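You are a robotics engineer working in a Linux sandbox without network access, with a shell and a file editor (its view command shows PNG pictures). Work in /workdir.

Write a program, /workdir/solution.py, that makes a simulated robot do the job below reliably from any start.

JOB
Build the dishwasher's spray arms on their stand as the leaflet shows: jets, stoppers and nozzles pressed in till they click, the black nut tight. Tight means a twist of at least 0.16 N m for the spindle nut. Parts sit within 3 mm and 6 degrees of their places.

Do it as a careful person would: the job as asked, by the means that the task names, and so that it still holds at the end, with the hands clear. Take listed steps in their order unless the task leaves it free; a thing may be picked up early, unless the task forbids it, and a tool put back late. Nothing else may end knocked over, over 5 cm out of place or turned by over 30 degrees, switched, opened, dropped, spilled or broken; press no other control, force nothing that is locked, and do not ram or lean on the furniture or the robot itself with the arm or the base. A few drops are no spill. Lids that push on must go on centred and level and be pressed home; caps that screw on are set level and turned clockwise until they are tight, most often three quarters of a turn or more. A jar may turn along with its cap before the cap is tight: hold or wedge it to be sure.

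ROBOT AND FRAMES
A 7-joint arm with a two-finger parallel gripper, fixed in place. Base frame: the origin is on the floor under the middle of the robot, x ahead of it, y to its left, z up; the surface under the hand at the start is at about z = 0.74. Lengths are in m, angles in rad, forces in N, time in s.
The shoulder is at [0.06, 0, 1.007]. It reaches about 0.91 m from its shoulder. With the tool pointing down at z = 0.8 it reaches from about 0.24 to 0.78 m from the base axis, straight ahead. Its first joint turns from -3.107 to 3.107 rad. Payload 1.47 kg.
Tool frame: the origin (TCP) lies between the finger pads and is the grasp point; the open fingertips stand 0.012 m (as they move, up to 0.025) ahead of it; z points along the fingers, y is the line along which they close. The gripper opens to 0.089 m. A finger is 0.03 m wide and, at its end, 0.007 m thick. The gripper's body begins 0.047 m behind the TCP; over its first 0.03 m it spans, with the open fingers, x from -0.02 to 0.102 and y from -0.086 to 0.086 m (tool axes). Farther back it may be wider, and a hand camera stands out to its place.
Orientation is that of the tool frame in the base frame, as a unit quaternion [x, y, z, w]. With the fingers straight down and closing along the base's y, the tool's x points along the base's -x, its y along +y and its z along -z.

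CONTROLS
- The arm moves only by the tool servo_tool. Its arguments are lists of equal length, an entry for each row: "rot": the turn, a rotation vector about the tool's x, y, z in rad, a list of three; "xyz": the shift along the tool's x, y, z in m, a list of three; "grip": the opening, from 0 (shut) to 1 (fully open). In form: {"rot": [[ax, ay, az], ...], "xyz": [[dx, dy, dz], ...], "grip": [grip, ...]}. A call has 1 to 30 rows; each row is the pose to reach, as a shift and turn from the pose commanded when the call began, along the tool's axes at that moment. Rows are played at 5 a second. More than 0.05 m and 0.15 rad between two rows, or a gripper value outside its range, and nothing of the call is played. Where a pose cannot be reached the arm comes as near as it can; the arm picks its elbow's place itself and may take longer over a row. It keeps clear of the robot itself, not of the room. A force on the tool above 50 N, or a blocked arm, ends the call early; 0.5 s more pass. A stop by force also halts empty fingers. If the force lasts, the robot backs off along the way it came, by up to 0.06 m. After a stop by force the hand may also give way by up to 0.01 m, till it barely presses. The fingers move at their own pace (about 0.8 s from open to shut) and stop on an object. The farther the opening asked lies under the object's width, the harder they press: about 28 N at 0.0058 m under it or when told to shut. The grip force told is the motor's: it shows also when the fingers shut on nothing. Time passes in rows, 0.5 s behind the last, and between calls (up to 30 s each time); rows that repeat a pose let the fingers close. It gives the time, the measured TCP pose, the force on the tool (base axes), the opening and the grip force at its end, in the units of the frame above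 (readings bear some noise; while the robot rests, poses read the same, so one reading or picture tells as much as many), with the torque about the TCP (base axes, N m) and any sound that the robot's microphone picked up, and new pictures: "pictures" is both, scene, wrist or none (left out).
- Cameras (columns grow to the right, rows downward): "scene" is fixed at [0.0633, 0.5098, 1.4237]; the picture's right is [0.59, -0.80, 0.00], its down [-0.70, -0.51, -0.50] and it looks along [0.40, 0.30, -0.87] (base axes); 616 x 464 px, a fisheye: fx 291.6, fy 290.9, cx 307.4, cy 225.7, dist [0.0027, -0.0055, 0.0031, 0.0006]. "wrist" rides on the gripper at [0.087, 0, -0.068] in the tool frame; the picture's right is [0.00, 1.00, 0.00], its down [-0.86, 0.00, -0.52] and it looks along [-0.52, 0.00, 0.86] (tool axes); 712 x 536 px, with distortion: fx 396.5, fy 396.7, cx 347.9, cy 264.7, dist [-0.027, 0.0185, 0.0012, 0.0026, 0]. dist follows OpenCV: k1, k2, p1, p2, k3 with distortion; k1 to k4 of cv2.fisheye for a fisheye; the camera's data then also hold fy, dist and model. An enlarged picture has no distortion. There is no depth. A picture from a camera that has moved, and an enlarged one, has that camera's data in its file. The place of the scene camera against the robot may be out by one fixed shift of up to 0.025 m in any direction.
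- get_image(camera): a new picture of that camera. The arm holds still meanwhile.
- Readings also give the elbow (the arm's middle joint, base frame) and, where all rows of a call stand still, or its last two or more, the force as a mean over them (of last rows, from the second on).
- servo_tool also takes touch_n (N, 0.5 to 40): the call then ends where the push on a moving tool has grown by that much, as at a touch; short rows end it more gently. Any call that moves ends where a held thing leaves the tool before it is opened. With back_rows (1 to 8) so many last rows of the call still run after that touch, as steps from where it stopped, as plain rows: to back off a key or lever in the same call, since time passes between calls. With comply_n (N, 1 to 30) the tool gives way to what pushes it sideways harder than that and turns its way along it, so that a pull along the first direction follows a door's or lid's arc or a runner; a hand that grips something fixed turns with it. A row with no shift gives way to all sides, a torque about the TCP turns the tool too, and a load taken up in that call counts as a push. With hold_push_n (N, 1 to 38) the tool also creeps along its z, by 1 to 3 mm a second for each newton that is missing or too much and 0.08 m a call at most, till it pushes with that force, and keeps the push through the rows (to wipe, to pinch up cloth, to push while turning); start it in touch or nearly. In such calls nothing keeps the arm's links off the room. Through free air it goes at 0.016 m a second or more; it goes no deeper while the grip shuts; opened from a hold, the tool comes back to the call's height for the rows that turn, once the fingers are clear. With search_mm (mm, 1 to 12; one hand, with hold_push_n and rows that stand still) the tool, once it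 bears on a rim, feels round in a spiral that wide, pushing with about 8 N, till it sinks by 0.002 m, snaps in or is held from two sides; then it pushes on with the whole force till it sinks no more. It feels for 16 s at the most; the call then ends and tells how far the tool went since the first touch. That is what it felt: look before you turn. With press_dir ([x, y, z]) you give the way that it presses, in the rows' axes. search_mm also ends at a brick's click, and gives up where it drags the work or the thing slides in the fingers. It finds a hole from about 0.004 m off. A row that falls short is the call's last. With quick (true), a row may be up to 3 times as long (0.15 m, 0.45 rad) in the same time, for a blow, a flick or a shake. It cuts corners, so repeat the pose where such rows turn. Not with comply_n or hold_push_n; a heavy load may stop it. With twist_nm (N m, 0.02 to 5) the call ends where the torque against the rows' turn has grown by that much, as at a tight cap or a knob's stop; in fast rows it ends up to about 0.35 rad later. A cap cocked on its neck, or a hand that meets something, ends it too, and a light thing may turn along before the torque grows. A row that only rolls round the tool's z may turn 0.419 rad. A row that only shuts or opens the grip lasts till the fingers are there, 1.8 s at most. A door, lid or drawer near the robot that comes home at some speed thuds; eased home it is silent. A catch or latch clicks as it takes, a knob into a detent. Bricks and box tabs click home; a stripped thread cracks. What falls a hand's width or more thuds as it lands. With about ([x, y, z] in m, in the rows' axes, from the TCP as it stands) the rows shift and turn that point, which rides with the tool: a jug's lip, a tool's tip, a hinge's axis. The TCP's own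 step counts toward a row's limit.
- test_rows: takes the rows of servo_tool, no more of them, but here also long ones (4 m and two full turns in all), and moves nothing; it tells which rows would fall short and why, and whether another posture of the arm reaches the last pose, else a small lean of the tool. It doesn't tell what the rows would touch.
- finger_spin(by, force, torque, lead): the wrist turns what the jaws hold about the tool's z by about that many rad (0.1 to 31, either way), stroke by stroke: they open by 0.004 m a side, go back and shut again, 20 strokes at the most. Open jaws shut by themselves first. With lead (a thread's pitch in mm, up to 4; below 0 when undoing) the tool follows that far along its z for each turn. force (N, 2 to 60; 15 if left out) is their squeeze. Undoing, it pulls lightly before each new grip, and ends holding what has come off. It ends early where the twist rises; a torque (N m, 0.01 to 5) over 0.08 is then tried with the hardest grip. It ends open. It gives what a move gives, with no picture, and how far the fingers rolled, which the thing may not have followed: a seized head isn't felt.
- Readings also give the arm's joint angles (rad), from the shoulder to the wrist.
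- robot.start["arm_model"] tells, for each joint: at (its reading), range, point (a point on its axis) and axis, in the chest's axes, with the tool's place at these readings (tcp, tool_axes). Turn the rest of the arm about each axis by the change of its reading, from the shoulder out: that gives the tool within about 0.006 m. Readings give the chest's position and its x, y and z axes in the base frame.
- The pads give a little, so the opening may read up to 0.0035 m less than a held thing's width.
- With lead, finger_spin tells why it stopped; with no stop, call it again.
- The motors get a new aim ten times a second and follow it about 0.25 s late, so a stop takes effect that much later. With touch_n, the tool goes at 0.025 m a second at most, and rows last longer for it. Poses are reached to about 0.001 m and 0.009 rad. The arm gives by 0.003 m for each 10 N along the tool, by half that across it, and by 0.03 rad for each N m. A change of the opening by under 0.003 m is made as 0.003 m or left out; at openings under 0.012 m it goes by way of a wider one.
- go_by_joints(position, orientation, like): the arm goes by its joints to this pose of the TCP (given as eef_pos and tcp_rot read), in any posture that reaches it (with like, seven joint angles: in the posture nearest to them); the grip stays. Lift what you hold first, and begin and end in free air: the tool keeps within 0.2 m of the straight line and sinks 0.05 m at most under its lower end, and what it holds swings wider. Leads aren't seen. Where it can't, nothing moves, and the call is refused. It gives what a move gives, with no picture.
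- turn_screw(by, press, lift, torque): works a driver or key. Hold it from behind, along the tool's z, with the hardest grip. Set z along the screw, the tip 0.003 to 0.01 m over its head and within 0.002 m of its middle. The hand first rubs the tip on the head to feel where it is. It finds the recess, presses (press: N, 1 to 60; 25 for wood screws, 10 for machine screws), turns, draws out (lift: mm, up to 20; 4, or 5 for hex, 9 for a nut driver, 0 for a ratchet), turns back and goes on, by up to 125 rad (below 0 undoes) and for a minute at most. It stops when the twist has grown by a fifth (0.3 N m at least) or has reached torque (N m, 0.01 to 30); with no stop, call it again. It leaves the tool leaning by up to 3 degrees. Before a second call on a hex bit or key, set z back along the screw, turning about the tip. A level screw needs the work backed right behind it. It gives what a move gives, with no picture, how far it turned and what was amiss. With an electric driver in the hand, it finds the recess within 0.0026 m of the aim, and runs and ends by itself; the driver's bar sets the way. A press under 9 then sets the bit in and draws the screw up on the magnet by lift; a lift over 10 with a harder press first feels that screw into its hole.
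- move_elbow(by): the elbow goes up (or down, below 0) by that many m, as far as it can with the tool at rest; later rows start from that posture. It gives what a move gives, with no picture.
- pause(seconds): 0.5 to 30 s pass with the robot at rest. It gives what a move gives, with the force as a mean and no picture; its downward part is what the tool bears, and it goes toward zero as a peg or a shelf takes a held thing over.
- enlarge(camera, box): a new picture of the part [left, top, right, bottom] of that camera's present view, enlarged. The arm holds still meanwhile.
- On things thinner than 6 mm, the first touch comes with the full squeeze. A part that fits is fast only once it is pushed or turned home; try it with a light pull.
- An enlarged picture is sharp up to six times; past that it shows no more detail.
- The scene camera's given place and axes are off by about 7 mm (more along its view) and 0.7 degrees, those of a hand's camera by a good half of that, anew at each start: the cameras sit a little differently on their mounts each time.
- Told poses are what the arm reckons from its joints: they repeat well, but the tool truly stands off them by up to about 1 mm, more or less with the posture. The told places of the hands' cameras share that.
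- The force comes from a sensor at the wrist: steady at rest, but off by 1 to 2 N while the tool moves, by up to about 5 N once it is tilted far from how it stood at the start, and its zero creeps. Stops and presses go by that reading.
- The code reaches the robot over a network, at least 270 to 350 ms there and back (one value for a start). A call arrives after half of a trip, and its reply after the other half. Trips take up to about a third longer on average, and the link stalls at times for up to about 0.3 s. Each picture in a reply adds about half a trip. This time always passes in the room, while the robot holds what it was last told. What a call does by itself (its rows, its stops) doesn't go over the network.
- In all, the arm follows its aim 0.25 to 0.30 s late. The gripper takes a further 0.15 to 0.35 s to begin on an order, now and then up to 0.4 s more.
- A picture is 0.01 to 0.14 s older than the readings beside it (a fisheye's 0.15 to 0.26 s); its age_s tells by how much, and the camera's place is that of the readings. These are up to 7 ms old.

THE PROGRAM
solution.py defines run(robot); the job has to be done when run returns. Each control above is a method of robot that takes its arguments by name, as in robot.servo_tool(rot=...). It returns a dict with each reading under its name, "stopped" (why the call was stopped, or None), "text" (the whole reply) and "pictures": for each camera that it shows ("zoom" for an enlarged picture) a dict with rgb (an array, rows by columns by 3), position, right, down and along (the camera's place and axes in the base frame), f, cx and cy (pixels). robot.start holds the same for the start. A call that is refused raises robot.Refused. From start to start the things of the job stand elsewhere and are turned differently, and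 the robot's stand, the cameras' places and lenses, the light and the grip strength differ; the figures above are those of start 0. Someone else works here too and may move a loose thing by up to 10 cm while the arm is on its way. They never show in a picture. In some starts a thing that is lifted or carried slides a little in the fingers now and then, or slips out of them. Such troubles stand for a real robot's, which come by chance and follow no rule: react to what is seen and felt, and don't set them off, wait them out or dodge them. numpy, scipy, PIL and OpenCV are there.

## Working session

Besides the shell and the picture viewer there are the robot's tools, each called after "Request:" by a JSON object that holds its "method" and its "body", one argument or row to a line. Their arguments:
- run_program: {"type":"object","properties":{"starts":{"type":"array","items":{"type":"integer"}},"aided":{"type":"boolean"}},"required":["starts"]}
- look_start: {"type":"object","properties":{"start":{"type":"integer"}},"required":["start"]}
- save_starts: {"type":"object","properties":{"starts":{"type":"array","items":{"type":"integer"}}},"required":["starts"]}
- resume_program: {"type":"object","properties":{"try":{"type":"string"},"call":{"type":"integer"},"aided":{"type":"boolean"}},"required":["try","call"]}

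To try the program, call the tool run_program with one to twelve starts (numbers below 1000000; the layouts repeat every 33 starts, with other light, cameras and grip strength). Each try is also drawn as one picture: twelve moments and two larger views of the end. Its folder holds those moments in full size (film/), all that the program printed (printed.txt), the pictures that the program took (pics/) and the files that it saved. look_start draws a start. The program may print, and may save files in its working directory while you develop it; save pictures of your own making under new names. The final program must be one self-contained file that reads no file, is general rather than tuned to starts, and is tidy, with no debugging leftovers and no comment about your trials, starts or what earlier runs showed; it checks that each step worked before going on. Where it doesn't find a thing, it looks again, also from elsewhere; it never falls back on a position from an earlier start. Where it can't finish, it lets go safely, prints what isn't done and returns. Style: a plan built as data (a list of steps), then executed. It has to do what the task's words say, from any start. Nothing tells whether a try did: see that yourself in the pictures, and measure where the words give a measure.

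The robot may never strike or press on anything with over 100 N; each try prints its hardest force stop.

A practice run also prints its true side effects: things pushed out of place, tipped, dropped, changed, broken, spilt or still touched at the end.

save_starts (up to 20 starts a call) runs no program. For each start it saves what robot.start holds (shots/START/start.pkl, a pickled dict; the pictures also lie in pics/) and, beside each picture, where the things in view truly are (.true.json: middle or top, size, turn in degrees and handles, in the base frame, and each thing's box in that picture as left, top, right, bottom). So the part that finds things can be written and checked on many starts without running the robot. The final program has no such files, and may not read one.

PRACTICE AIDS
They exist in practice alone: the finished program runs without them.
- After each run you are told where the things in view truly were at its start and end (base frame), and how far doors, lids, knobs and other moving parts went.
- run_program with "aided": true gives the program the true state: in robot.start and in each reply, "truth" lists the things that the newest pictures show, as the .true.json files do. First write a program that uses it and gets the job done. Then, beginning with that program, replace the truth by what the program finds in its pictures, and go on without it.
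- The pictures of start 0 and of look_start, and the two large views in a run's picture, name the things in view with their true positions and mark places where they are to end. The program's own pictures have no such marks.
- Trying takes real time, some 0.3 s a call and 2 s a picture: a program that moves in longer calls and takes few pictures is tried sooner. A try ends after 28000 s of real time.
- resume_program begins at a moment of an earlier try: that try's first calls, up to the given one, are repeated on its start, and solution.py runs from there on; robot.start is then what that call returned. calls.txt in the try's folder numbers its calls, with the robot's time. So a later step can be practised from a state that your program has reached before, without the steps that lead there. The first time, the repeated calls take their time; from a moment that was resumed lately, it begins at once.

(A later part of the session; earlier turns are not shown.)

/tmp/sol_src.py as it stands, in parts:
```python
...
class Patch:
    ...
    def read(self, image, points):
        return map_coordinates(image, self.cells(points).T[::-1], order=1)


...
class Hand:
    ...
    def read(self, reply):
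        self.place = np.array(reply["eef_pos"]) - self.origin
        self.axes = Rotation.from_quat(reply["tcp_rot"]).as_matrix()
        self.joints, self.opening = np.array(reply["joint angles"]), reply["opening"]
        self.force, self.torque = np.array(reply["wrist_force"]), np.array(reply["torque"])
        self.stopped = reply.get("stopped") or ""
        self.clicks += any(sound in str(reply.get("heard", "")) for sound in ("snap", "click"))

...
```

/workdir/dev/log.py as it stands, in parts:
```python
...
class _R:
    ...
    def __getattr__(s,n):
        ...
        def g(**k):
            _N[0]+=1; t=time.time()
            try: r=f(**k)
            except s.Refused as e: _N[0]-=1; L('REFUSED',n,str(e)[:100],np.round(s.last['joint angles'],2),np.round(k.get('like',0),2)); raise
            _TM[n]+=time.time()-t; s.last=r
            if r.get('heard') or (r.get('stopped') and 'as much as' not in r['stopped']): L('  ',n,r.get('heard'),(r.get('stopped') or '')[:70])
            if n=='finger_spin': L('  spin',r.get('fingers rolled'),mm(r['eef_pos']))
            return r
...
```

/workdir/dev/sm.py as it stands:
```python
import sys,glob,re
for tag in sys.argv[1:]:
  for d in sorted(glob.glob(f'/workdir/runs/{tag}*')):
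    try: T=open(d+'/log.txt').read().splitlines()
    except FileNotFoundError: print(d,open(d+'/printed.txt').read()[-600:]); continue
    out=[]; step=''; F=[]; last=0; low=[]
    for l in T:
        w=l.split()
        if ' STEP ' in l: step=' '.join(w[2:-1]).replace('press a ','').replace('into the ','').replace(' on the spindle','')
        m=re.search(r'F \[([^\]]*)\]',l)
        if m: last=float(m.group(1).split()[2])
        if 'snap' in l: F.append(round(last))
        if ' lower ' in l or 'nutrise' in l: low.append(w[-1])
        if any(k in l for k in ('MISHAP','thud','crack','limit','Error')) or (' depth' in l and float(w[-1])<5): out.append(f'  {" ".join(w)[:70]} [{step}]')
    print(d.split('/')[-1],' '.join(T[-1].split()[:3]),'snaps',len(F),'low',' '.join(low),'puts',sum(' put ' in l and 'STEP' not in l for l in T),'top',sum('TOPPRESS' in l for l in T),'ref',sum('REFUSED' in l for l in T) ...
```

Request:
{"method": "run_program", "body": {
  "starts": [67,76,80,82,87,93,72,77,90,95,69,70]
}}

```text
start 67: the program ran to its end; ended at 1181 s after 673 calls; force stops 0; side effects: wa jet7 on the floor; picture: runs/037_start67/film.png
truly, at the start (base frame, m): bearing ring middle [0.459, -0.397, 0.744], turned 88.0 degrees; wash arm middle [0.702, 0.05, 0.749], turned -86.0 degrees; spacer middle [0.642, -0.271, 0.753], turned 99.0 degrees; rinse arm middle [0.478, 0.034, 0.748], turned -88.0 degrees; bearing ring middle [0.527, -0.16, 0.744], turned 145.0 degrees; wash jet middle [0.53, 0.043, 0.748], turned 160.0 degrees; wash jet middle [0.618, 0.068, 0.756], turned -38.0 degrees; wash jet middle [0.532, 0.216, 0.748], turned 49.0 degrees; wash jet middle [0.837, 0.24, 0.748], turned -29.0 degrees; wash jet middle [0.558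, 0.406, 0.748], turned 13.0 degrees; wash jet middle [0.813, 0.311, 0.748], turned -32.0 degrees; flush stopper middle [0.646, 0.395, 0.748], turned 162.0 degrees; flush stopper middle [0.443, 0.375, 0.748], turned 3.0 degrees; rinse nozzle middle [0.622, -0.004, 0.755], turned -47.0 degrees; rinse nozzle middle [0.538, -0.227, 0.747], turned -158.0 degrees; rinse nozzle middle [0.668, -0.386, 0.747], turned -38.0 degrees
truly, at the end (base frame, m): bearing ring middle [0.459, -0.397, 0.744], turned 88.0 degrees; wash arm middle [0.59, -0.001, 0.788], turned -90.0 degrees; spacer middle [0.642, -0.271, 0.753], turned 99.0 degrees; rinse arm middle [0.478, 0.034, 0.748], turned -87.0 degrees; wash jet middle [0.59, -0.091, 0.801], turned -156.0 degrees; wash jet middle [0.59, -0.051, 0.801], turned -109.0 degrees; wash jet middle [0.59, 0.049, 0.801], turned 132.0 degrees; wash jet middle [0.589, 0.129, 0.801], turned -178.0 degrees; wash jet middle [0.589, 0.089, 0.801], turned 145.0 degrees; wash jet middle [0.59, -0.131, 0.801], turned -124.0 degrees; flush stopper middle [0.589, 0.169, 0.801], turned 138.0 degrees; rinse nozzle middle [0.622, -0.004, 0.755], turned -47.0 degrees; rinse nozzle middle [0.538, -0.227, 0.747], turned -158.0 degrees; rinse nozzle middle [0.668, -0.386, 0.747], turned -38.0 degrees; rinse nozzle middle [0.447, -0.16, 0.747], turned 151.0 degrees; spindle nut middle [0.524, -0.464, 0.75], turned 136.0 degrees
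press a stopper into the wash arm at -0.170 m: the part slipped out of the fingers
press a stopper into the wash arm at +0.170 m: no stopper is to be seen
press a stopper into the wash arm at +0.170 m: no stopper is to be seen
press a stopper into the wash arm at +0.170 m: no stopper is to be seen
press a stopper into the wash arm at +0.170 m: no stopper is to be seen
press a stopper into the wash arm at +0.170 m: no stopper is to be seen
Not done: press a stopper into the wash arm at +0.170 m; put the spacer on the spindle; clear the stand; put the rinse arm on the spindle; put the bearing ring on the spindle; put the spindle nut on the spindle; tighten the nut; press a nozzle into the rinse arm at -0.062 m; press a nozzle into the rinse arm at +0.062 m; press a nozzle into the rinse arm at -0.122 m; press a nozzle into the rinse arm at +0.122 m; leave the rinse arm crosswise

start 76: the program ran to its end; ended at 1601 s after 854 calls; force stops 0; side effects: none; picture: runs/037_start76/film.png
truly, at the start (base frame, m): bearing ring middle [0.703, -0.153, 0.744], turned -133.0 degrees; wash arm middle [0.554, 0.313, 0.749], turned -46.0 degrees; spacer middle [0.766, 0.007, 0.753], turned -151.0 degrees; rinse arm middle [0.415, 0.126, 0.748], turned -50.0 degrees; bearing ring middle [0.835, 0.008, 0.744], turned -45.0 degrees; wash jet middle [0.302, 0.446, 0.758], turned 62.0 degrees; wash jet middle [0.5, 0.194, 0.756], turned 172.0 degrees; wash jet middle [0.44, 0.519, 0.748], turned -109.0 degrees; wash jet middle [0.418, 0.567, 0.748], turned -121.0 degrees; wash jet middle [0.258, 0.589, 0.748], turned 66.0 degrees; wash jet middle [0.412, 0.305, 0.756], turned -57.0 degrees; flush stopper middle [0.138, 0.352, 0.748], turned -23.0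 degrees; flush stopper middle [0.386, 0.204, 0.749], turned 23.0 degrees; rinse nozzle middle [0.769, 0.095, 0.747], turned 58.0 degrees; rinse nozzle middle [0.842, 0.124, 0.747], turned 160.0 degrees; rinse nozzle middle [0.846, 0.233, 0.747], turned 85.0 degrees
truly, at the end (base frame, m): wash arm middle [0.452, 0.24, 0.788], turned 135.0 degrees; spacer middle [0.453, 0.24, 0.81], turned -119.0 degrees; rinse arm middle [0.452, 0.24, 0.831], turned -136.0 degrees; bearing ring middle [0.452, 0.24, 0.843], turned -15.0 degrees; wash jet middle [0.516, 0.177, 0.801], turned -63.0 degrees; wash jet middle [0.488, 0.205, 0.801], turned -90.0 degrees; wash jet middle [0.36, 0.332, 0.801], turned -177.0 degrees; wash jet middle [0.388, 0.304, 0.801], turned 167.0 degrees; wash jet middle [0.545, 0.149, 0.801], turned -151.0 degrees; wash jet middle [0.417, 0.275, 0.801], turned -83.0 degrees; flush stopper middle [0.332, 0.36, 0.801], turned 179.0 degrees; flush stopper middle [0.573, 0.121, 0.801], turned 49.0 degrees; rinse nozzle middle [0.497, 0.283, 0.842], turned 104.0 degrees; rinse nozzle middle [0.54, 0.325, 0.842], turned 145.0 degrees; rinse nozzle middle [0.365, 0.155, 0.843], turned 144.0 degrees; rinse nozzle middle [0.408, 0.197, 0.842], turned 136.0 degrees
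clear the stand: the fingers met something
The spray arms are built.

start 80: the program ran to its end; ended at 1445 s after 731 calls; force stops 0; side effects: none; picture: runs/037_start80/film.png
truly, at the start (base frame, m): bearing ring middle [0.464, 0.026, 0.744], turned -150.0 degrees; wash arm middle [0.498, 0.357, 0.749], turned -46.0 degrees; spacer middle [0.62, 0.135, 0.753], turned -118.0 degrees; rinse arm middle [0.247, 0.255, 0.748], turned 135.0 degrees; bearing ring middle [0.398, 0.214, 0.744], turned 73.0 degrees; wash jet middle [0.079, 0.494, 0.748], turned 130.0 degrees; wash jet middle [0.429, 0.31, 0.756], turned 123.0 degrees; wash jet middle [0.322, 0.569, 0.748], turned -64.0 degrees; wash jet middle [0.132, 0.585, 0.748], turned 68.0 degrees; wash jet middle [0.102, 0.368, 0.748], turned -10.0 degrees; wash jet middle [0.081, 0.429, 0.748], turned -160.0 degrees; flush stopper middle [0.199, 0.366, 0.748], turned 126.0 degrees; flush stopper middle [0.327, 0.245, 0.748], turned -125.0 degrees; rinse nozzle middle [0.443, 0.127, 0.747], turned -25.0 degrees; rinse nozzle middle [0.441, 0.245, 0.755], turned -169.0 degrees; rinse nozzle middle [0.66, 0.194, 0.747], turned -13.0 degrees
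truly, at the end (base frame, m): bearing ring middle [0.417, 0.276, 0.843], turned -116.0 degrees; wash arm middle [0.417, 0.275, 0.788], turned 135.0 degrees; spacer middle [0.417, 0.276, 0.81], turned -94.0 degrees; rinse arm middle [0.417, 0.276, 0.831], turned 44.0 degrees; wash jet middle [0.353, 0.339, 0.801], turned 174.0 degrees; wash jet middle [0.325, 0.367, 0.801], turned -170.0 degrees; wash jet middle [0.509, 0.183, 0.801], turned -92.0 degrees; wash jet middle [0.481, 0.212, 0.801], turned -100.0 degrees; wash jet middle [0.382, 0.311, 0.801], turned -94.0 degrees; wash jet middle [0.452, 0.24, 0.801], turned -93.0 degrees; flush stopper middle [0.537, 0.155, 0.801], turned -113.0 degrees; flush stopper middle [0.297, 0.396, 0.801], turned -175.0 degrees; rinse nozzle middle [0.373, 0.232, 0.842], turned -46.0 degrees; rinse nozzle middle [0.461, 0.319, 0.842], turned 99.0 degrees; rinse nozzle middle [0.504, 0.361, 0.842], turned 165.0 degrees; rinse nozzle middle [0.33, 0.19, 0.842], turned -45.0 degrees
The spray arms are built.

start 82: the program ran to its end; ended at 855 s after 516 calls; force stops 0; side effects: none; picture: runs/037_start82/film.png
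truly, at the start (base frame, m): bearing ring middle [0.75, -0.268, 0.744], turned -71.0 degrees; wash arm middle [0.665, -0.058, 0.749], turned -96.0 degrees; spacer middle [0.603, -0.52, 0.753], turned 152.0 degrees; rinse arm middle [0.427, -0.173, 0.748], turned -88.0 degrees; bearing ring middle [0.65, -0.344, 0.744], turned 143.0 degrees; wash jet middle [0.545, 0.35, 0.748], turned 90.0 degrees; wash jet middle [0.399, 0.321, 0.749], turned 161.0 degrees; wash jet middle [0.49, -0.014, 0.748], turned 77.0 degrees; wash jet middle [0.733, 0.106, 0.748], turned 86.0 degrees; wash jet middle [0.548, -0.025, 0.756], turned 2.0 degrees; wash jet middle [0.413, 0.052, 0.748], turned -61.0 degrees; flush stopper middle [0.627, 0.313, 0.748], turned 117.0 degrees; flush stopper middle [0.583, 0.127, 0.748], turned -170.0 degrees; rinse nozzle middle [0.376, -0.446, 0.747], turned 128.0 degrees; rinse nozzle middle [0.732, -0.453, 0.747], turned -99.0 degrees; rinse nozzle middle [0.362, -0.338, 0.747], turned 56.0 degrees
truly, at the end (base frame, m): bearing ring middle [0.75, -0.268, 0.744], turned -71.0 degrees; wash arm middle [0.54, -0.101, 0.788], turned 90.0 degrees; spacer middle [0.54, -0.101, 0.81], turned -177.0 degrees; rinse arm middle [0.427, -0.173, 0.748], turned -88.0 degrees; wash jet middle [0.54, 0.029, 0.801], turned 129.0 degrees; wash jet middle [0.54, -0.191, 0.801], turned -160.0 degrees; wash jet middle [0.54, -0.231, 0.801], turned 158.0 degrees; wash jet middle [0.54, -0.011, 0.801], turned 129.0 degrees; wash jet middle [0.54, -0.151, 0.801], turned -166.0 degrees; wash jet middle [0.54, -0.051, 0.801], turned -141.0 degrees; flush stopper middle [0.54, 0.069, 0.801], turned 141.0 degrees; flush stopper middle [0.54, -0.271, 0.801], turned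 -164.0 degrees; rinse nozzle middle [0.376, -0.446, 0.747], turned 128.0 degrees; rinse nozzle middle [0.732, -0.453, 0.747], turned -99.0 degrees; rinse nozzle middle [0.362, -0.338, 0.747], turned 56.0 degrees; rinse nozzle middle [0.584, -0.337, 0.747], turned 98.0 degrees
press a jet into the wash arm at +0.130 m: the fingers missed the jet
Traceback (most recent call last):
  File "solution.py", line 2151, in g
    try: r=f(**k)
           ~^^^^^
Refused: it found no way there; nothing moved

During handling of the above exception, another exception occurred:

Traceback (most recent call last):
  File "solution.py", line 2204, in run
    try: _run(_R(robot))
         ~~~~^^^^^^^^^^^
  File "solution.py", line 2115, in run
    if not attempt(builder, step):
           ~~~~~~~^^^^^^^^^^^^^^^
  File "solution.py", line 2190, in attempt
    return _attempt(b,step,*a,**k)
  File "solution.py", line 2105, in attempt
    step.action(builder, *step.arguments)
    ~~~~~~~~~~~^^^^^^^^^^^^^^^^^^^^^^^^^^
  File "solution.py", line 1868, in stack
    height = self.over_spindle(kind, seat + (NUT_TRAVEL if kind is NUT else 0.0))
  File "solution.py", line 1855, in over_spindle
    held = self.take(kind)
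  File "solution.py", line 1771, in take
    part = self.review(part)
  File "solution.py", line 1666, in review
    view = self.look(part.centre, 0.36 if isinstance(part.kind, Slab) else LOOK_HEIGHT)
  File "solution.py", line 1579, in look
    self.travel(self.planner.viewpoints(target, height), "a point of view")
    ~~~~~~~~~~~^^^^^^^^^^^^^^^^^^^^^^^^^^^^^^^^^^^^^^^^^^^^^^^^^^^^^^^^^^^^
  File "solution.py", line 1574, in travel
    if self.hand.go(reach.posture, self.bench.obstacles()):
       ~~~~~~~~~~~~^^^^^^^^^^^^^^^^^^^^^^^^^^^^^^^^^^^^^^^
  File "solution.py", line 1522, in go
    if all(self.go_by_joints(q) for q in way):
       ~~~^^^^^^^^^^^^^^^^^^^^^^^^^^^^^^^^^^^
  File "solution.py", line 1522, in <genexpr>
    if all(self.go_by_joints(q) for q in way):
           ~~~~~~~~~~~~~~~~~^^^
  File "solution.py", line 1529, in go_by_joints
    reply = self.robot.go_by_joints(position=(place + self.origin).tolist(), like=posture.tolist(),
  File "solution.py", line 2152, in g
    except s.Refused as e: _N[0]-=1; L('REFUSED',n,str(e)[:100],np.round(s.last['joint angles'],2),np.round(k.get('like',0),2)); raise
                                                                         ~~~~~~^^^^^^^^^^^^^^^^
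KeyError: 'joint angles'

start 87: the program ran to its end; ended at 1491 s after 788 calls; force stops 0; side effects: none; picture: runs/037_start87/film.png
truly, at the start (base frame, m): bearing ring middle [0.546, -0.078, 0.744], turned 122.0 degrees; wash arm middle [0.534, 0.298, 0.749], turned -47.0 degrees; spacer middle [0.782, 0.117, 0.753], turned 92.0 degrees; rinse arm middle [0.424, 0.094, 0.748], turned -43.0 degrees; bearing ring middle [0.587, -0.11, 0.744], turned -46.0 degrees; wash jet middle [0.213, 0.257, 0.748], turned -128.0 degrees; wash jet middle [0.423, 0.526, 0.749], turned -29.0 degrees; wash jet middle [0.399, 0.277, 0.756], turned -154.0 degrees; wash jet middle [0.364, 0.178, 0.748], turned -160.0 degrees; wash jet middle [0.122, 0.488, 0.748], turned -54.0 degrees; wash jet middle [0.333, 0.621, 0.748], turned -54.0 degrees; flush stopper middle [0.384, 0.341, 0.756], turned 58.0 degrees; flush stopper middle [0.286, 0.632, 0.748], turned 51.0 degrees; rinse nozzle middle [0.881, 0.038, 0.747], turned -88.0 degrees; rinse nozzle middle [0.356, 0.09, 0.747], turned 17.0 degrees; rinse nozzle middle [0.662, 0.286, 0.747], turned -40.0 degrees
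truly, at the end (base frame, m): wash arm middle [0.453, 0.24, 0.788], turned 135.0 degrees; rinse arm middle [0.452, 0.24, 0.831], turned -135.0 degrees; wash jet middle [0.389, 0.304, 0.801], turned 172.0 degrees; wash jet middle [0.545, 0.149, 0.801], turned -147.0 degrees; wash jet middle [0.488, 0.205, 0.801], turned -122.0 degrees; wash jet middle [0.417, 0.276, 0.801], turned 120.0 degrees; wash jet middle [0.361, 0.332, 0.801], turned 171.0 degrees; wash jet middle [0.516, 0.177, 0.801], turned -112.0 degrees; flush stopper middle [0.332, 0.361, 0.801], turned 165.0 degrees; flush stopper middle [0.573, 0.12, 0.801], turned -123.0 degrees; rinse nozzle middle [0.539, 0.326, 0.842], turned 147.0 degrees; rinse nozzle middle [0.366, 0.154, 0.843], turned -104.0 degrees; rinse nozzle middle [0.408, 0.196, 0.843], turned 136.0 degrees; rinse nozzle middle [0.496, 0.284, 0.842], turned 138.0 degrees; spindle nut middle [0.453, 0.241, 0.859], turned 141.0 degrees; jet board middle [0.247, 0.46, 0.747], turned -45.0 degrees
press a nozzle into the rinse arm at -0.122 m: the part slipped out of the fingers
press a nozzle into the rinse arm at -0.122 m: the part slipped out of the fingers
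The spray arms are built.

start 93: the program ran to its end; ended at 1643 s after 844 calls; force stops 0; side effects: none; picture: runs/037_start93/film.png
truly, at the start (base frame, m): bearing ring middle [0.763, 0.195, 0.744], turned 122.0 degrees; wash arm middle [0.472, 0.416, 0.749], turned 135.0 degrees; spacer middle [0.859, 0.225, 0.753], turned 147.0 degrees; rinse arm middle [0.347, 0.271, 0.748], turned -34.0 degrees; bearing ring middle [0.443, 0.104, 0.744], turned -153.0 degrees; wash jet middle [0.281, 0.445, 0.756], turned 33.0 degrees; wash jet middle [0.331, 0.183, 0.748], turned -175.0 degrees; wash jet middle [0.227, 0.708, 0.748], turned 129.0 degrees; wash jet middle [0.319, 0.483, 0.756], turned -113.0 degrees; wash jet middle [0.358, 0.403, 0.756], turned -81.0 degrees; wash jet middle [0.213, 0.435, 0.748], turned 0.0 degrees; flush stopper middle [0.47, 0.284, 0.756], turned 85.0 degrees; flush stopper middle [0.459, 0.557, 0.748], turned -169.0 degrees; rinse nozzle middle [0.696, 0.18, 0.747], turned -36.0 degrees; rinse nozzle middle [0.801, 0.285, 0.747], turned 44.0 degrees; rinse nozzle middle [0.529, 0.218, 0.755], turned 100.0 degrees
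truly, at the end (base frame, m): bearing ring middle [0.417, 0.346, 0.843], turned 149.0 degrees; wash arm middle [0.417, 0.346, 0.788], turned -45.0 degrees; spacer middle [0.417, 0.346, 0.81], turned 177.0 degrees; rinse arm middle [0.417, 0.346, 0.831], turned -135.0 degrees; wash jet middle [0.452, 0.311, 0.801], turned -129.0 degrees; wash jet middle [0.325, 0.438, 0.801], turned -169.0 degrees; wash jet middle [0.509, 0.254, 0.801], turned -118.0 degrees; wash jet middle [0.481, 0.283, 0.801], turned -131.0 degrees; wash jet middle [0.353, 0.41, 0.801], turned -161.0 degrees; wash jet middle [0.382, 0.382, 0.801], turned -175.0 degrees; flush stopper middle [0.297, 0.466, 0.801], turned -138.0 degrees; flush stopper middle [0.537, 0.226, 0.801], turned -71.0 degrees; rinse nozzle middle [0.33, 0.26, 0.843], turned 140.0 degrees; rinse nozzle middle [0.503, 0.432, 0.842], turned 174.0 degrees; rinse nozzle middle [0.461, 0.39, 0.842], turned 124.0 degrees; rinse nozzle middle [0.373, 0.303, 0.842], turned -10.0 degrees
put the wash arm on the spindle: things have been moved
The spray arms are built.

start 72: the program ran to its end; ended at 1442 s after 726 calls; force stops 0; side effects: none; picture: runs/037_start72/film.png
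truly, at the start (base frame, m): bearing ring middle [0.587, -0.102, 0.744], turned 122.0 degrees; wash arm middle [0.485, 0.331, 0.749], turned -46.0 degrees; spacer middle [0.732, 0.174, 0.753], turned 142.0 degrees; rinse arm middle [0.323, 0.147, 0.748], turned -48.0 degrees; bearing ring middle [0.814, 0.023, 0.744], turned -150.0 degrees; wash jet middle [0.342, 0.604, 0.749], turned -108.0 degrees; wash jet middle [0.295, 0.276, 0.748], turned 161.0 degrees; wash jet middle [0.385, 0.326, 0.756], turned 45.0 degrees; wash jet middle [0.054, 0.455, 0.748], turned 17.0 degrees; wash jet middle [0.214, 0.34, 0.748], turned 9.0 degrees; wash jet middle [0.537, 0.404, 0.748], turned 102.0 degrees; flush stopper middle [0.439, 0.491, 0.748], turned -54.0 degrees; flush stopper middle [0.179, 0.369, 0.748], turned 13.0 degrees; rinse nozzle middle [0.784, 0.187, 0.747], turned 11.0 degrees; rinse nozzle middle [0.477, 0.12, 0.747], turned -174.0 degrees; rinse nozzle middle [0.628, 0.274, 0.747], turned 130.0 degrees
truly, at the end (base frame, m): wash arm middle [0.417, 0.276, 0.788], turned 135.0 degrees; spacer middle [0.418, 0.276, 0.81], turned 166.0 degrees; rinse arm middle [0.417, 0.276, 0.831], turned -134.0 degrees; bearing ring middle [0.417, 0.276, 0.843], turned -112.0 degrees; wash jet middle [0.509, 0.184, 0.801], turned -80.0 degrees; wash jet middle [0.382, 0.311, 0.801], turned -101.0 degrees; wash jet middle [0.481, 0.212, 0.801], turned -75.0 degrees; wash jet middle [0.325, 0.368, 0.801], turned 172.0 degrees; wash jet middle [0.354, 0.34, 0.801], turned 172.0 degrees; wash jet middle [0.452, 0.24, 0.801], turned -100.0 degrees; flush stopper middle [0.297, 0.396, 0.801], turned -175.0 degrees; flush stopper middle [0.537, 0.155, 0.801], turned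 -112.0 degrees; rinse nozzle middle [0.503, 0.363, 0.842], turned 167.0 degrees; rinse nozzle middle [0.374, 0.232, 0.843], turned -46.0 degrees; rinse nozzle middle [0.461, 0.32, 0.842], turned 135.0 degrees; rinse nozzle middle [0.332, 0.189, 0.842], turned -45.0 degrees
clear the stand: the fingers missed the jet
The spray arms are built.

start 77: the program ran to its end; ended at 1771 s after 961 calls; force stops 0; side effects: none; picture: runs/037_start77/film.png
truly, at the start (base frame, m): bearing ring middle [0.599, 0.021, 0.744], turned -152.0 degrees; wash arm middle [0.565, 0.475, 0.749], turned 117.0 degrees; spacer middle [0.8, 0.244, 0.753], turned 34.0 degrees; rinse arm middle [0.398, 0.281, 0.748], turned -50.0 degrees; bearing ring middle [0.818, 0.173, 0.744], turned -50.0 degrees; wash jet middle [0.265, 0.399, 0.749], turned 34.0 degrees; wash jet middle [0.147, 0.503, 0.748], turned -62.0 degrees; wash jet middle [0.283, 0.437, 0.748], turned 137.0 degrees; wash jet middle [0.145, 0.558, 0.748], turned 156.0 degrees; wash jet middle [0.195, 0.624, 0.748], turned 35.0 degrees; wash jet middle [0.412, 0.666, 0.748], turned 129.0 degrees; flush stopper middle [0.225, 0.44, 0.748], turned -170.0 degrees; flush stopper middle [0.489, 0.268, 0.748], turned -47.0 degrees; rinse nozzle middle [0.468, 0.126, 0.747], turned -94.0 degrees; rinse nozzle middle [0.721, 0.276, 0.747], turned 72.0 degrees; rinse nozzle middle [0.862, 0.213, 0.747], turned 94.0 degrees
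truly, at the end (base frame, m): wash arm middle [0.488, 0.346, 0.788], turned -45.0 degrees; rinse arm middle [0.488, 0.347, 0.831], turned -136.0 degrees; wash jet middle [0.523, 0.311, 0.801], turned -131.0 degrees; wash jet middle [0.424, 0.41, 0.801], turned -175.0 degrees; wash jet middle [0.452, 0.382, 0.801], turned -95.0 degrees; wash jet middle [0.551, 0.282, 0.801], turned -111.0 degrees; wash jet middle [0.396, 0.438, 0.801], turned 150.0 degrees; wash jet middle [0.579, 0.254, 0.801], turned -92.0 degrees; flush stopper middle [0.368, 0.467, 0.801], turned 167.0 degrees; flush stopper middle [0.608, 0.226, 0.801], turned -110.0 degrees; rinse nozzle middle [0.532, 0.39, 0.842], turned 132.0 degrees; rinse nozzle middle [0.4, 0.262, 0.842], turned 100.0 degrees; rinse nozzle middle [0.576, 0.431, 0.842], turned -7.0 degrees; rinse nozzle middle [0.443, 0.303, 0.842], turned -53.0 degrees; spindle nut middle [0.488, 0.347, 0.859], turned -144.0 degrees; jet board middle [0.283, 0.566, 0.747], turned -45.0 degrees
press a jet into the wash arm at -0.130 m: the fingers missed the jet
press a stopper into the wash arm at -0.170 m: there is no way to the hole
press a stopper into the wash arm at -0.170 m: there is no way to the hole
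press a stopper into the wash arm at +0.170 m: there is no way to the hole
press a nozzle into the rinse arm at +0.122 m: the part slipped out of the fingers
The spray arms are built.

start 90: the program ran to its end; ended at 1434 s after 739 calls; force stops 0; side effects: none; picture: runs/037_start90/film.png
truly, at the start (base frame, m): bearing ring middle [0.715, 0.328, 0.744], turned -168.0 degrees; wash arm middle [0.521, 0.562, 0.749], turned -51.0 degrees; spacer middle [0.55, 0.414, 0.753], turned -104.0 degrees; rinse arm middle [0.419, 0.294, 0.748], turned 133.0 degrees; bearing ring middle [0.579, 0.159, 0.744], turned -101.0 degrees; wash jet middle [0.443, 0.391, 0.756], turned -100.0 degrees; wash jet middle [0.432, 0.19, 0.748], turned -44.0 degrees; wash jet middle [0.372, 0.247, 0.749], turned -126.0 degrees; wash jet middle [0.397, 0.565, 0.748], turned -81.0 degrees; wash jet middle [0.267, 0.392, 0.748], turned -114.0 degrees; wash jet middle [0.222, 0.407, 0.748], turned 4.0 degrees; flush stopper middle [0.442, 0.512, 0.748], turned 134.0 degrees; flush stopper middle [0.102, 0.509, 0.748], turned 164.0 degrees; rinse nozzle middle [0.751, 0.147, 0.747], turned -45.0 degrees; rinse nozzle middle [0.881, 0.224, 0.747], turned 74.0 degrees; rinse nozzle middle [0.506, 0.144, 0.747], turned 64.0 degrees
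truly, at the end (base frame, m): bearing ring middle [0.488, 0.346, 0.843], turned -156.0 degrees; wash arm middle [0.488, 0.346, 0.788], turned -45.0 degrees; spacer middle [0.488, 0.347, 0.81], turned -104.0 degrees; rinse arm middle [0.488, 0.347, 0.831], turned 45.0 degrees; wash jet middle [0.452, 0.382, 0.801], turned -83.0 degrees; wash jet middle [0.424, 0.41, 0.801], turned -174.0 degrees; wash jet middle [0.523, 0.311, 0.801], turned -68.0 degrees; wash jet middle [0.58, 0.254, 0.801], turned -51.0 degrees; wash jet middle [0.551, 0.282, 0.801], turned -111.0 degrees; wash jet middle [0.396, 0.438, 0.801], turned -169.0 degrees; flush stopper middle [0.368, 0.467, 0.801], turned -163.0 degrees; flush stopper middle [0.608, 0.226, 0.801], turned -124.0 degrees; rinse nozzle middle [0.531, 0.391, 0.842], turned 129.0 degrees; rinse nozzle middle [0.574, 0.433, 0.842], turned 178.0 degrees; rinse nozzle middle [0.444, 0.302, 0.842], turned 135.0 degrees; rinse nozzle middle [0.402, 0.26, 0.842], turned -44.0 degrees
clear the stand: the part slipped out of the fingers
The spray arms are built.

start 95: the program ran to its end; ended at 1454 s after 759 calls; force stops 0; side effects: none; picture: runs/037_start95/film.png
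truly, at the start (base frame, m): bearing ring middle [0.769, -0.097, 0.744], turned -165.0 degrees; wash arm middle [0.569, 0.286, 0.749], turned -44.0 degrees; spacer middle [0.543, 0.056, 0.753], turned 66.0 degrees; rinse arm middle [0.409, 0.117, 0.748], turned -45.0 degrees; bearing ring middle [0.761, 0.038, 0.744], turned -61.0 degrees; wash jet middle [0.258, 0.236, 0.749], turned -135.0 degrees; wash jet middle [0.539, 0.546, 0.748], turned 142.0 degrees; wash jet middle [0.294, 0.28, 0.748], turned -119.0 degrees; wash jet middle [0.468, 0.299, 0.748], turned 79.0 degrees; wash jet middle [0.393, 0.197, 0.748], turned -36.0 degrees; flush stopper middle [0.422, 0.277, 0.756], turned 103.0 degrees; flush stopper middle [0.45, 0.479, 0.748], turned -26.0 degrees; rinse nozzle middle [0.443, 0.159, 0.747], turned -108.0 degrees; rinse nozzle middle [0.807, -0.029, 0.747], turned -4.0 degrees; rinse nozzle middle [0.536, -0.061, 0.747], turned -102.0 degrees; rinse nozzle middle [0.784, 0.127, 0.747], turned -74.0 degrees
truly, at the end (base frame, m): bearing ring middle [0.488, 0.205, 0.843], turned -134.0 degrees; wash arm middle [0.488, 0.205, 0.788], turned 135.0 degrees; spacer middle [0.488, 0.205, 0.81], turned 87.0 degrees; rinse arm middle [0.488, 0.205, 0.831], turned -136.0 degrees; wash jet middle [0.424, 0.268, 0.801], turned -162.0 degrees; wash jet middle [0.551, 0.141, 0.801], turned -117.0 degrees; wash jet middle [0.58, 0.113, 0.801], turned -138.0 degrees; wash jet middle [0.523, 0.169, 0.801], turned -110.0 degrees; wash jet middle [0.396, 0.297, 0.801], turned 138.0 degrees; wash jet middle [0.452, 0.24, 0.801], turned -94.0 degrees; flush stopper middle [0.608, 0.085, 0.801], turned -104.0 degrees; flush stopper middle [0.367, 0.325,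 0.801], turned 173.0 degrees; rinse nozzle middle [0.444, 0.162, 0.842], turned 163.0 degrees; rinse nozzle middle [0.576, 0.29, 0.842], turned 103.0 degrees; rinse nozzle middle [0.533, 0.248, 0.842], turned 133.0 degrees; rinse nozzle middle [0.401, 0.12, 0.842], turned 163.0 degrees
The spray arms are built.

start 69: the program ran to its end; ended at 1386 s after 767 calls; force stops 0; side effects: none; picture: runs/037_start69/film.png
truly, at the start (base frame, m): bearing ring middle [0.622, 0.317, 0.744], turned -79.0 degrees; wash arm middle [0.326, 0.52, 0.749], turned -52.0 degrees; spacer middle [0.609, 0.432, 0.753], turned 161.0 degrees; rinse arm middle [0.199, 0.336, 0.748], turned -43.0 degrees; bearing ring middle [0.584, 0.217, 0.744], turned 9.0 degrees; wash jet middle [0.338, 0.626, 0.748], turned 86.0 degrees; rinse nozzle middle [0.433, 0.071, 0.747], turned -148.0 degrees; rinse nozzle middle [0.48, 0.138, 0.747], turned 150.0 degrees; spindle nut middle [0.505, 0.282, 0.75], turned 151.0 degrees; nozzle board middle [0.414, 0.202, 0.747], turned -45.0 degrees; leaflet middle [0.474, 0.676, 0.873], turned -46.0 degrees
truly, at the end (base frame, m): wash arm middle [0.24, 0.452, 0.788], turned -45.0 degrees; spacer middle [0.241, 0.453, 0.81], turned -109.0 degrees; rinse arm middle [0.24, 0.453, 0.831], turned -135.0 degrees; bearing ring middle [0.24, 0.453, 0.843], turned 54.0 degrees; wash jet middle [0.205, 0.488, 0.801], turned -106.0 degrees; wash jet middle [0.304, 0.389, 0.801], turned 38.0 degrees; wash jet middle [0.148, 0.544, 0.801], turned -43.0 degrees; wash jet middle [0.176, 0.516, 0.801], turned -143.0 degrees; wash jet middle [0.332, 0.36, 0.801], turned -98.0 degrees; wash jet middle [0.275, 0.417, 0.801],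 turned -160.0 degrees; flush stopper middle [0.36, 0.332, 0.801], turned -81.0 degrees; flush stopper middle [0.12, 0.573, 0.801], turned -136.0 degrees; rinse nozzle middle [0.326, 0.54, 0.842], turned -45.0 degrees; rinse nozzle middle [0.197, 0.409, 0.843], turned -46.0 degrees; rinse nozzle middle [0.284, 0.497, 0.842], turned -37.0 degrees; rinse nozzle middle [0.155, 0.366, 0.843], turned -40.0 degrees
put the bearing ring on the spindle: the fingers missed the bearing ring
The spray arms are built.

start 70: the program ran to its end; ended at 1428 s after 723 calls; force stops 0; side effects: none; picture: runs/037_start70/film.png
truly, at the start (base frame, m): bearing ring middle [0.441, -0.02, 0.744], turned 90.0 degrees; wash arm middle [0.553, 0.325, 0.749], turned -55.0 degrees; spacer middle [0.803, 0.016, 0.753], turned 150.0 degrees; rinse arm middle [0.328, 0.15, 0.748], turned 134.0 degrees; bearing ring middle [0.803, 0.233, 0.744], turned -20.0 degrees; wash jet middle [0.185, 0.338, 0.748], turned 91.0 degrees; wash jet middle [0.234, 0.363, 0.749], turned 173.0 degrees; wash jet middle [0.127, 0.607, 0.748], turned 139.0 degrees; wash jet middle [0.311, 0.261, 0.748], turned -23.0 degrees; wash jet middle [0.029, 0.447, 0.748], turned -9.0 degrees; wash jet middle [0.381, 0.482, 0.748], turned 108.0 degrees; flush stopper middle [0.344, 0.459, 0.748], turned 104.0 degrees; rinse nozzle middle [0.738, 0.108, 0.747], turned 100.0 degrees; rinse nozzle middle [0.57, -0.092, 0.747], turned 6.0 degrees; rinse nozzle middle [0.677, 0.116, 0.747], turned -7.0 degrees; rinse nozzle middle [0.611, -0.137, 0.747], turned -36.0 degrees
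truly, at the end (base frame, m): wash arm middle [0.417, 0.275, 0.788], turned 135.0 degrees; spacer middle [0.417, 0.276, 0.81], turned -171.0 degrees; rinse arm middle [0.417, 0.276, 0.831], turned 46.0 degrees; bearing ring middle [0.417, 0.276, 0.843], turned 0.0 degrees; wash jet middle [0.481, 0.212, 0.801], turned -112.0 degrees; wash jet middle [0.452, 0.24, 0.801], turned -63.0 degrees; wash jet middle [0.509, 0.184, 0.801], turned -106.0 degrees; wash jet middle [0.381, 0.311, 0.801], turned -94.0 degrees; wash jet middle [0.325, 0.367, 0.801], turned 180.0 degrees; wash jet middle [0.353, 0.339, 0.801], turned 135.0 degrees; flush stopper middle [0.538, 0.156, 0.801], turned -89.0 degrees; flush stopper middle [0.296, 0.395, 0.801], turned -165.0 degrees; rinse nozzle middle [0.46, 0.321, 0.842], turned 137.0 degrees; rinse nozzle middle [0.333, 0.188, 0.842], turned -43.0 degrees; rinse nozzle middle [0.374, 0.231, 0.843], turned -44.0 degrees; rinse nozzle middle [0.502, 0.364, 0.842], turned 134.0 degrees
press a jet into the wash arm at -0.090 m: the fingers missed the jet
The spray arms are built.
```

```bash
cd /workdir/dev; python3 - <<'E'
s=open('log.py').read()
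s=s.replace("_TM[n]+=time.time()-t; s.last=r","_TM[n]+=time.time()-t\n            if 'joint angles' in r: s.last=r")
open('log.py','w').write(s)
E
python3 sm.py 037 | cut -c1-130; for t in 036_start29 037_start67 037_start87 037_start77 037_start90; do echo $t; grep -B4 'slipped' ../runs/$t/log.txt | grep -v MISHAP | cut -c1-140; done
```

```text
037_start67 673 END 1250s snaps 7 low -2.1 0.7 puts 5 top 2 ref 0
  392 go_by_joints thud the held thing left the tool; the commanded pose [stopper wash arm at -0.170 m]
  392 MISHAP the part slipped out of the fingers [stopper wash arm at -0.170 m]
  393 servo_tool thud, thud [stopper wash arm at -0.170 m]
  502 MISHAP no stopper is to be seen [stopper wash arm at +0.170 m]
  542 MISHAP no stopper is to be seen [stopper wash arm at +0.170 m]
  582 MISHAP no stopper is to be seen [stopper wash arm at +0.170 m]
  622 MISHAP no stopper is to be seen [stopper wash arm at +0.170 m]
  662 MISHAP no stopper is to be seen [stopper wash arm at +0.170 m]
037_start69 718 END 1492s snaps 12 low -2.0 -0.2 -0.8 -0.1 0.8 0.1 8.4 0.7 puts 2 top 2 ref 49
  55 MISHAP the fingers missed the bearing ring [put the bearing ring]
037_start70 723 END 1514s snaps 12 low -1.6 -0.0 -0.6 -0.4 0.5 0.2 7.8 0.4 puts 5 top 1 ref 0
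  153 MISHAP the fingers missed the jet [jet wash arm at -0.090 m]
037_start72 726 END 1558s snaps 12 low -1.3 -0.5 -0.5 -0.5 0.7 0.3 7.9 0.6 puts 5 top 1 ref 0
  42 MISHAP the fingers missed the jet [clear the stand]
037_start76 854 END 1724s snaps 12 low -1.5 -0.4 -0.5 -1.1 0.6 0.3 8.4 1.0 puts 11 top 2 ref 0
  69 MISHAP the fingers met something [clear the stand]
037_start77 901 END 1998s snaps 12 low -2.0 -0.5 -0.8 -0.8 0.7 0.2 8.0 0.6 puts 10 top 1 ref 60
  222 MISHAP the fingers missed the jet [jet wash arm at -0.130 m]
  360 MISHAP there is no way to the hole [stopper wash arm at -0.170 m]
  389 MISHAP there is no way to the hole [stopper wash arm at -0.170 m]
  475 MISHAP there is no way to the hole [stopper wash arm at +0.170 m]
  849 go_by_joints thud the held thing left the tool; the commanded pose [nozzle rinse arm at +0.122 m]
  849 MISHAP the part slipped out of the fingers [nozzle rinse arm at +0.122 m]
037_start80 731 END 1568s snaps 12 low -2.1 -0.9 -0.6 -1.1 0.2 -0.1 7.6 0.3 puts 6 top 2 ref 0
037_start82 515 END 811s snaps 8 low -1.3 -0.7 -0.7 puts 6 top 1 ref 1
  306 MISHAP the fingers missed the jet [jet wash arm at +0.130 m]
  KeyError: 'joint angles' [put the rinse arm]
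037_start87 788 END 1685s snaps 12 low -2.3 -0.5 -0.5 -0.3 0.2 0.1 8.0 0.3 puts 6 top 1 ref 0
  654 MISHAP the part slipped out of the fingers [nozzle rinse arm at -0.122 m]
  680 MISHAP the part slipped out of the fingers [nozzle rinse arm at -0.122 m]
037_start90 739 END 1615s snaps 12 low -1.5 -0.1 -1.2 -0.6 0.2 0.2 8.0 0.5 puts 4 top 2 ref 0
  42 MISHAP the part slipped out of the fingers [clear the stand]
037_start93 844 END 1798s snaps 13 low -1.6 -0.2 -1.0 0.2 0.3 0.1 8.1 0.5 puts 11 top 2 ref 0
  173 MISHAP things have been moved [put the wash arm]
037_start95 759 END 1538s snaps 12 low -2.0 -0.8 0.7 -0.9 0.5 -0.0 7.9 0.4 puts 7 top 2 ref 0
036_start29
213  grip jet [347.2 561.8   8.2] [0.67 0.74 0.  ] ready True lean -0.14 roll 0.0 shift -0.015 op 0.027
214     mv [358.7 574.   27.7] d [ 0.3 -0.1 -0.1] F [0.3 0.2 0.1] T [ 0.01 -0.06  0.01] o 27.3 
215     mv [358.7 574.   27.9] d [ 0.3 -0.1  0.1] F [0.1 0.  0.3] T [ 0.05 -0.1   0.02] o 16.7 
219    go_by_joints thud the held thing left the tool; the commanded pose is now the measured o
037_start67
388  grip stopper [443.5 375.8   8.2] [-1.   -0.06  0.  ] ready True lean -0.14 roll 0.0 shift -0.015 op 0.027 easy w 17.0
389     mv [427.1 375.2  27.6] d [ 0.3  0.3 -0.2] F [0.1 0.1 0.2] T [0.01 0.04 0.  ] o 26.8 
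390     mv [427.1 375.2  27.7] d [ 0.3  0.3 -0.1] F [-0.1  0.1  0.4] T [0.04 0.04 0.  ] o 16.8 
392    go_by_joints thud the held thing left the tool; the commanded pose is now the measured o
037_start87
649  grip nozzle [356.1  89.3   6.7] [0.96 0.29 0.  ] ready False lean 0.0 roll 0.0 shift 0.0 op 0.033 easy w 23.0
650     mv [356.   89.5  26.4] d [-0.1  0.2  0.1] F [-0.1 -0.3 -0.2] T [ 0.03 -0.16  0.  ] o 33.3 
651     mv [355.8  89.4  26.3] d [-0.3  0.1  0. ] F [-0.1 -0.1 -0.1] T [ 0.01 -0.15  0.  ] o 22.7 
654    go_by_joints None the held thing left the tool; the commanded pose is now the measured o
--
677  grip nozzle [879.4  37.6   6.7] [ 0.03 -1.    0.  ] ready False lean 0.55 roll 0.0 shift -0.01 op 0.033 easy w 23.0
678     mv [877.4  37.3  29.1] d [ 0.1 -0.2  0.1] F [-0.2 -0.1  0.1] T [ 0.11 -0.14  0.07] o 32.9 
679     mv [877.1  38.1  29.6] d [-0.2  0.6  0.6] F [-0.1  0.5  0.8] T [ 0.11 -0.11  0.07] o 22.7 
680    servo_tool None stopped in row 4: the held thing left the tool; the commanded pose is 
037_start77
842  grip nozzle [702.3 -21.1   6.7] [0.01 1.   0.  ] ready True lean -0.055 roll 0.0 shift -0.015 op 0.024 easy w 14.0
843     mv [702.4  -4.1  27. ] d [-0.1  0.4 -0.2] F [ 0.4 -0.7  0.8] T [0.12 0.05 0.  ] o 23.5 
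844     mv [702.3  -4.1  27.2] d [-0.2  0.4  0. ] F [ 0.4 -0.4  1. ] T [0.07 0.05 0.  ] o 13.6 
849    go_by_joints thud the held thing left the tool; the commanded pose is now the measured o
037_start90
39  grip jet [444.3 389.3  16.2] [0.15 0.99 0.  ] ready True lean -0.14 roll 0.0 shift -0.015 op 0.027 easy w 17.0
40     mv [446.6 405.7  35.5] d [-0.2 -0.1 -0.3] F [-0.5  0.6 -0.6] T [-0.02  0.02 -0.02] o 27.3 
41     mv [446.5 405.7  35.7] d [-0.3 -0.1 -0.1] F [-0.5  0.6 -0.5] T [-0.02  0.01 -0.02] o 16.8 
42    servo_tool None stopped in row 4: the held thing left the tool; the commanded pose is 
```

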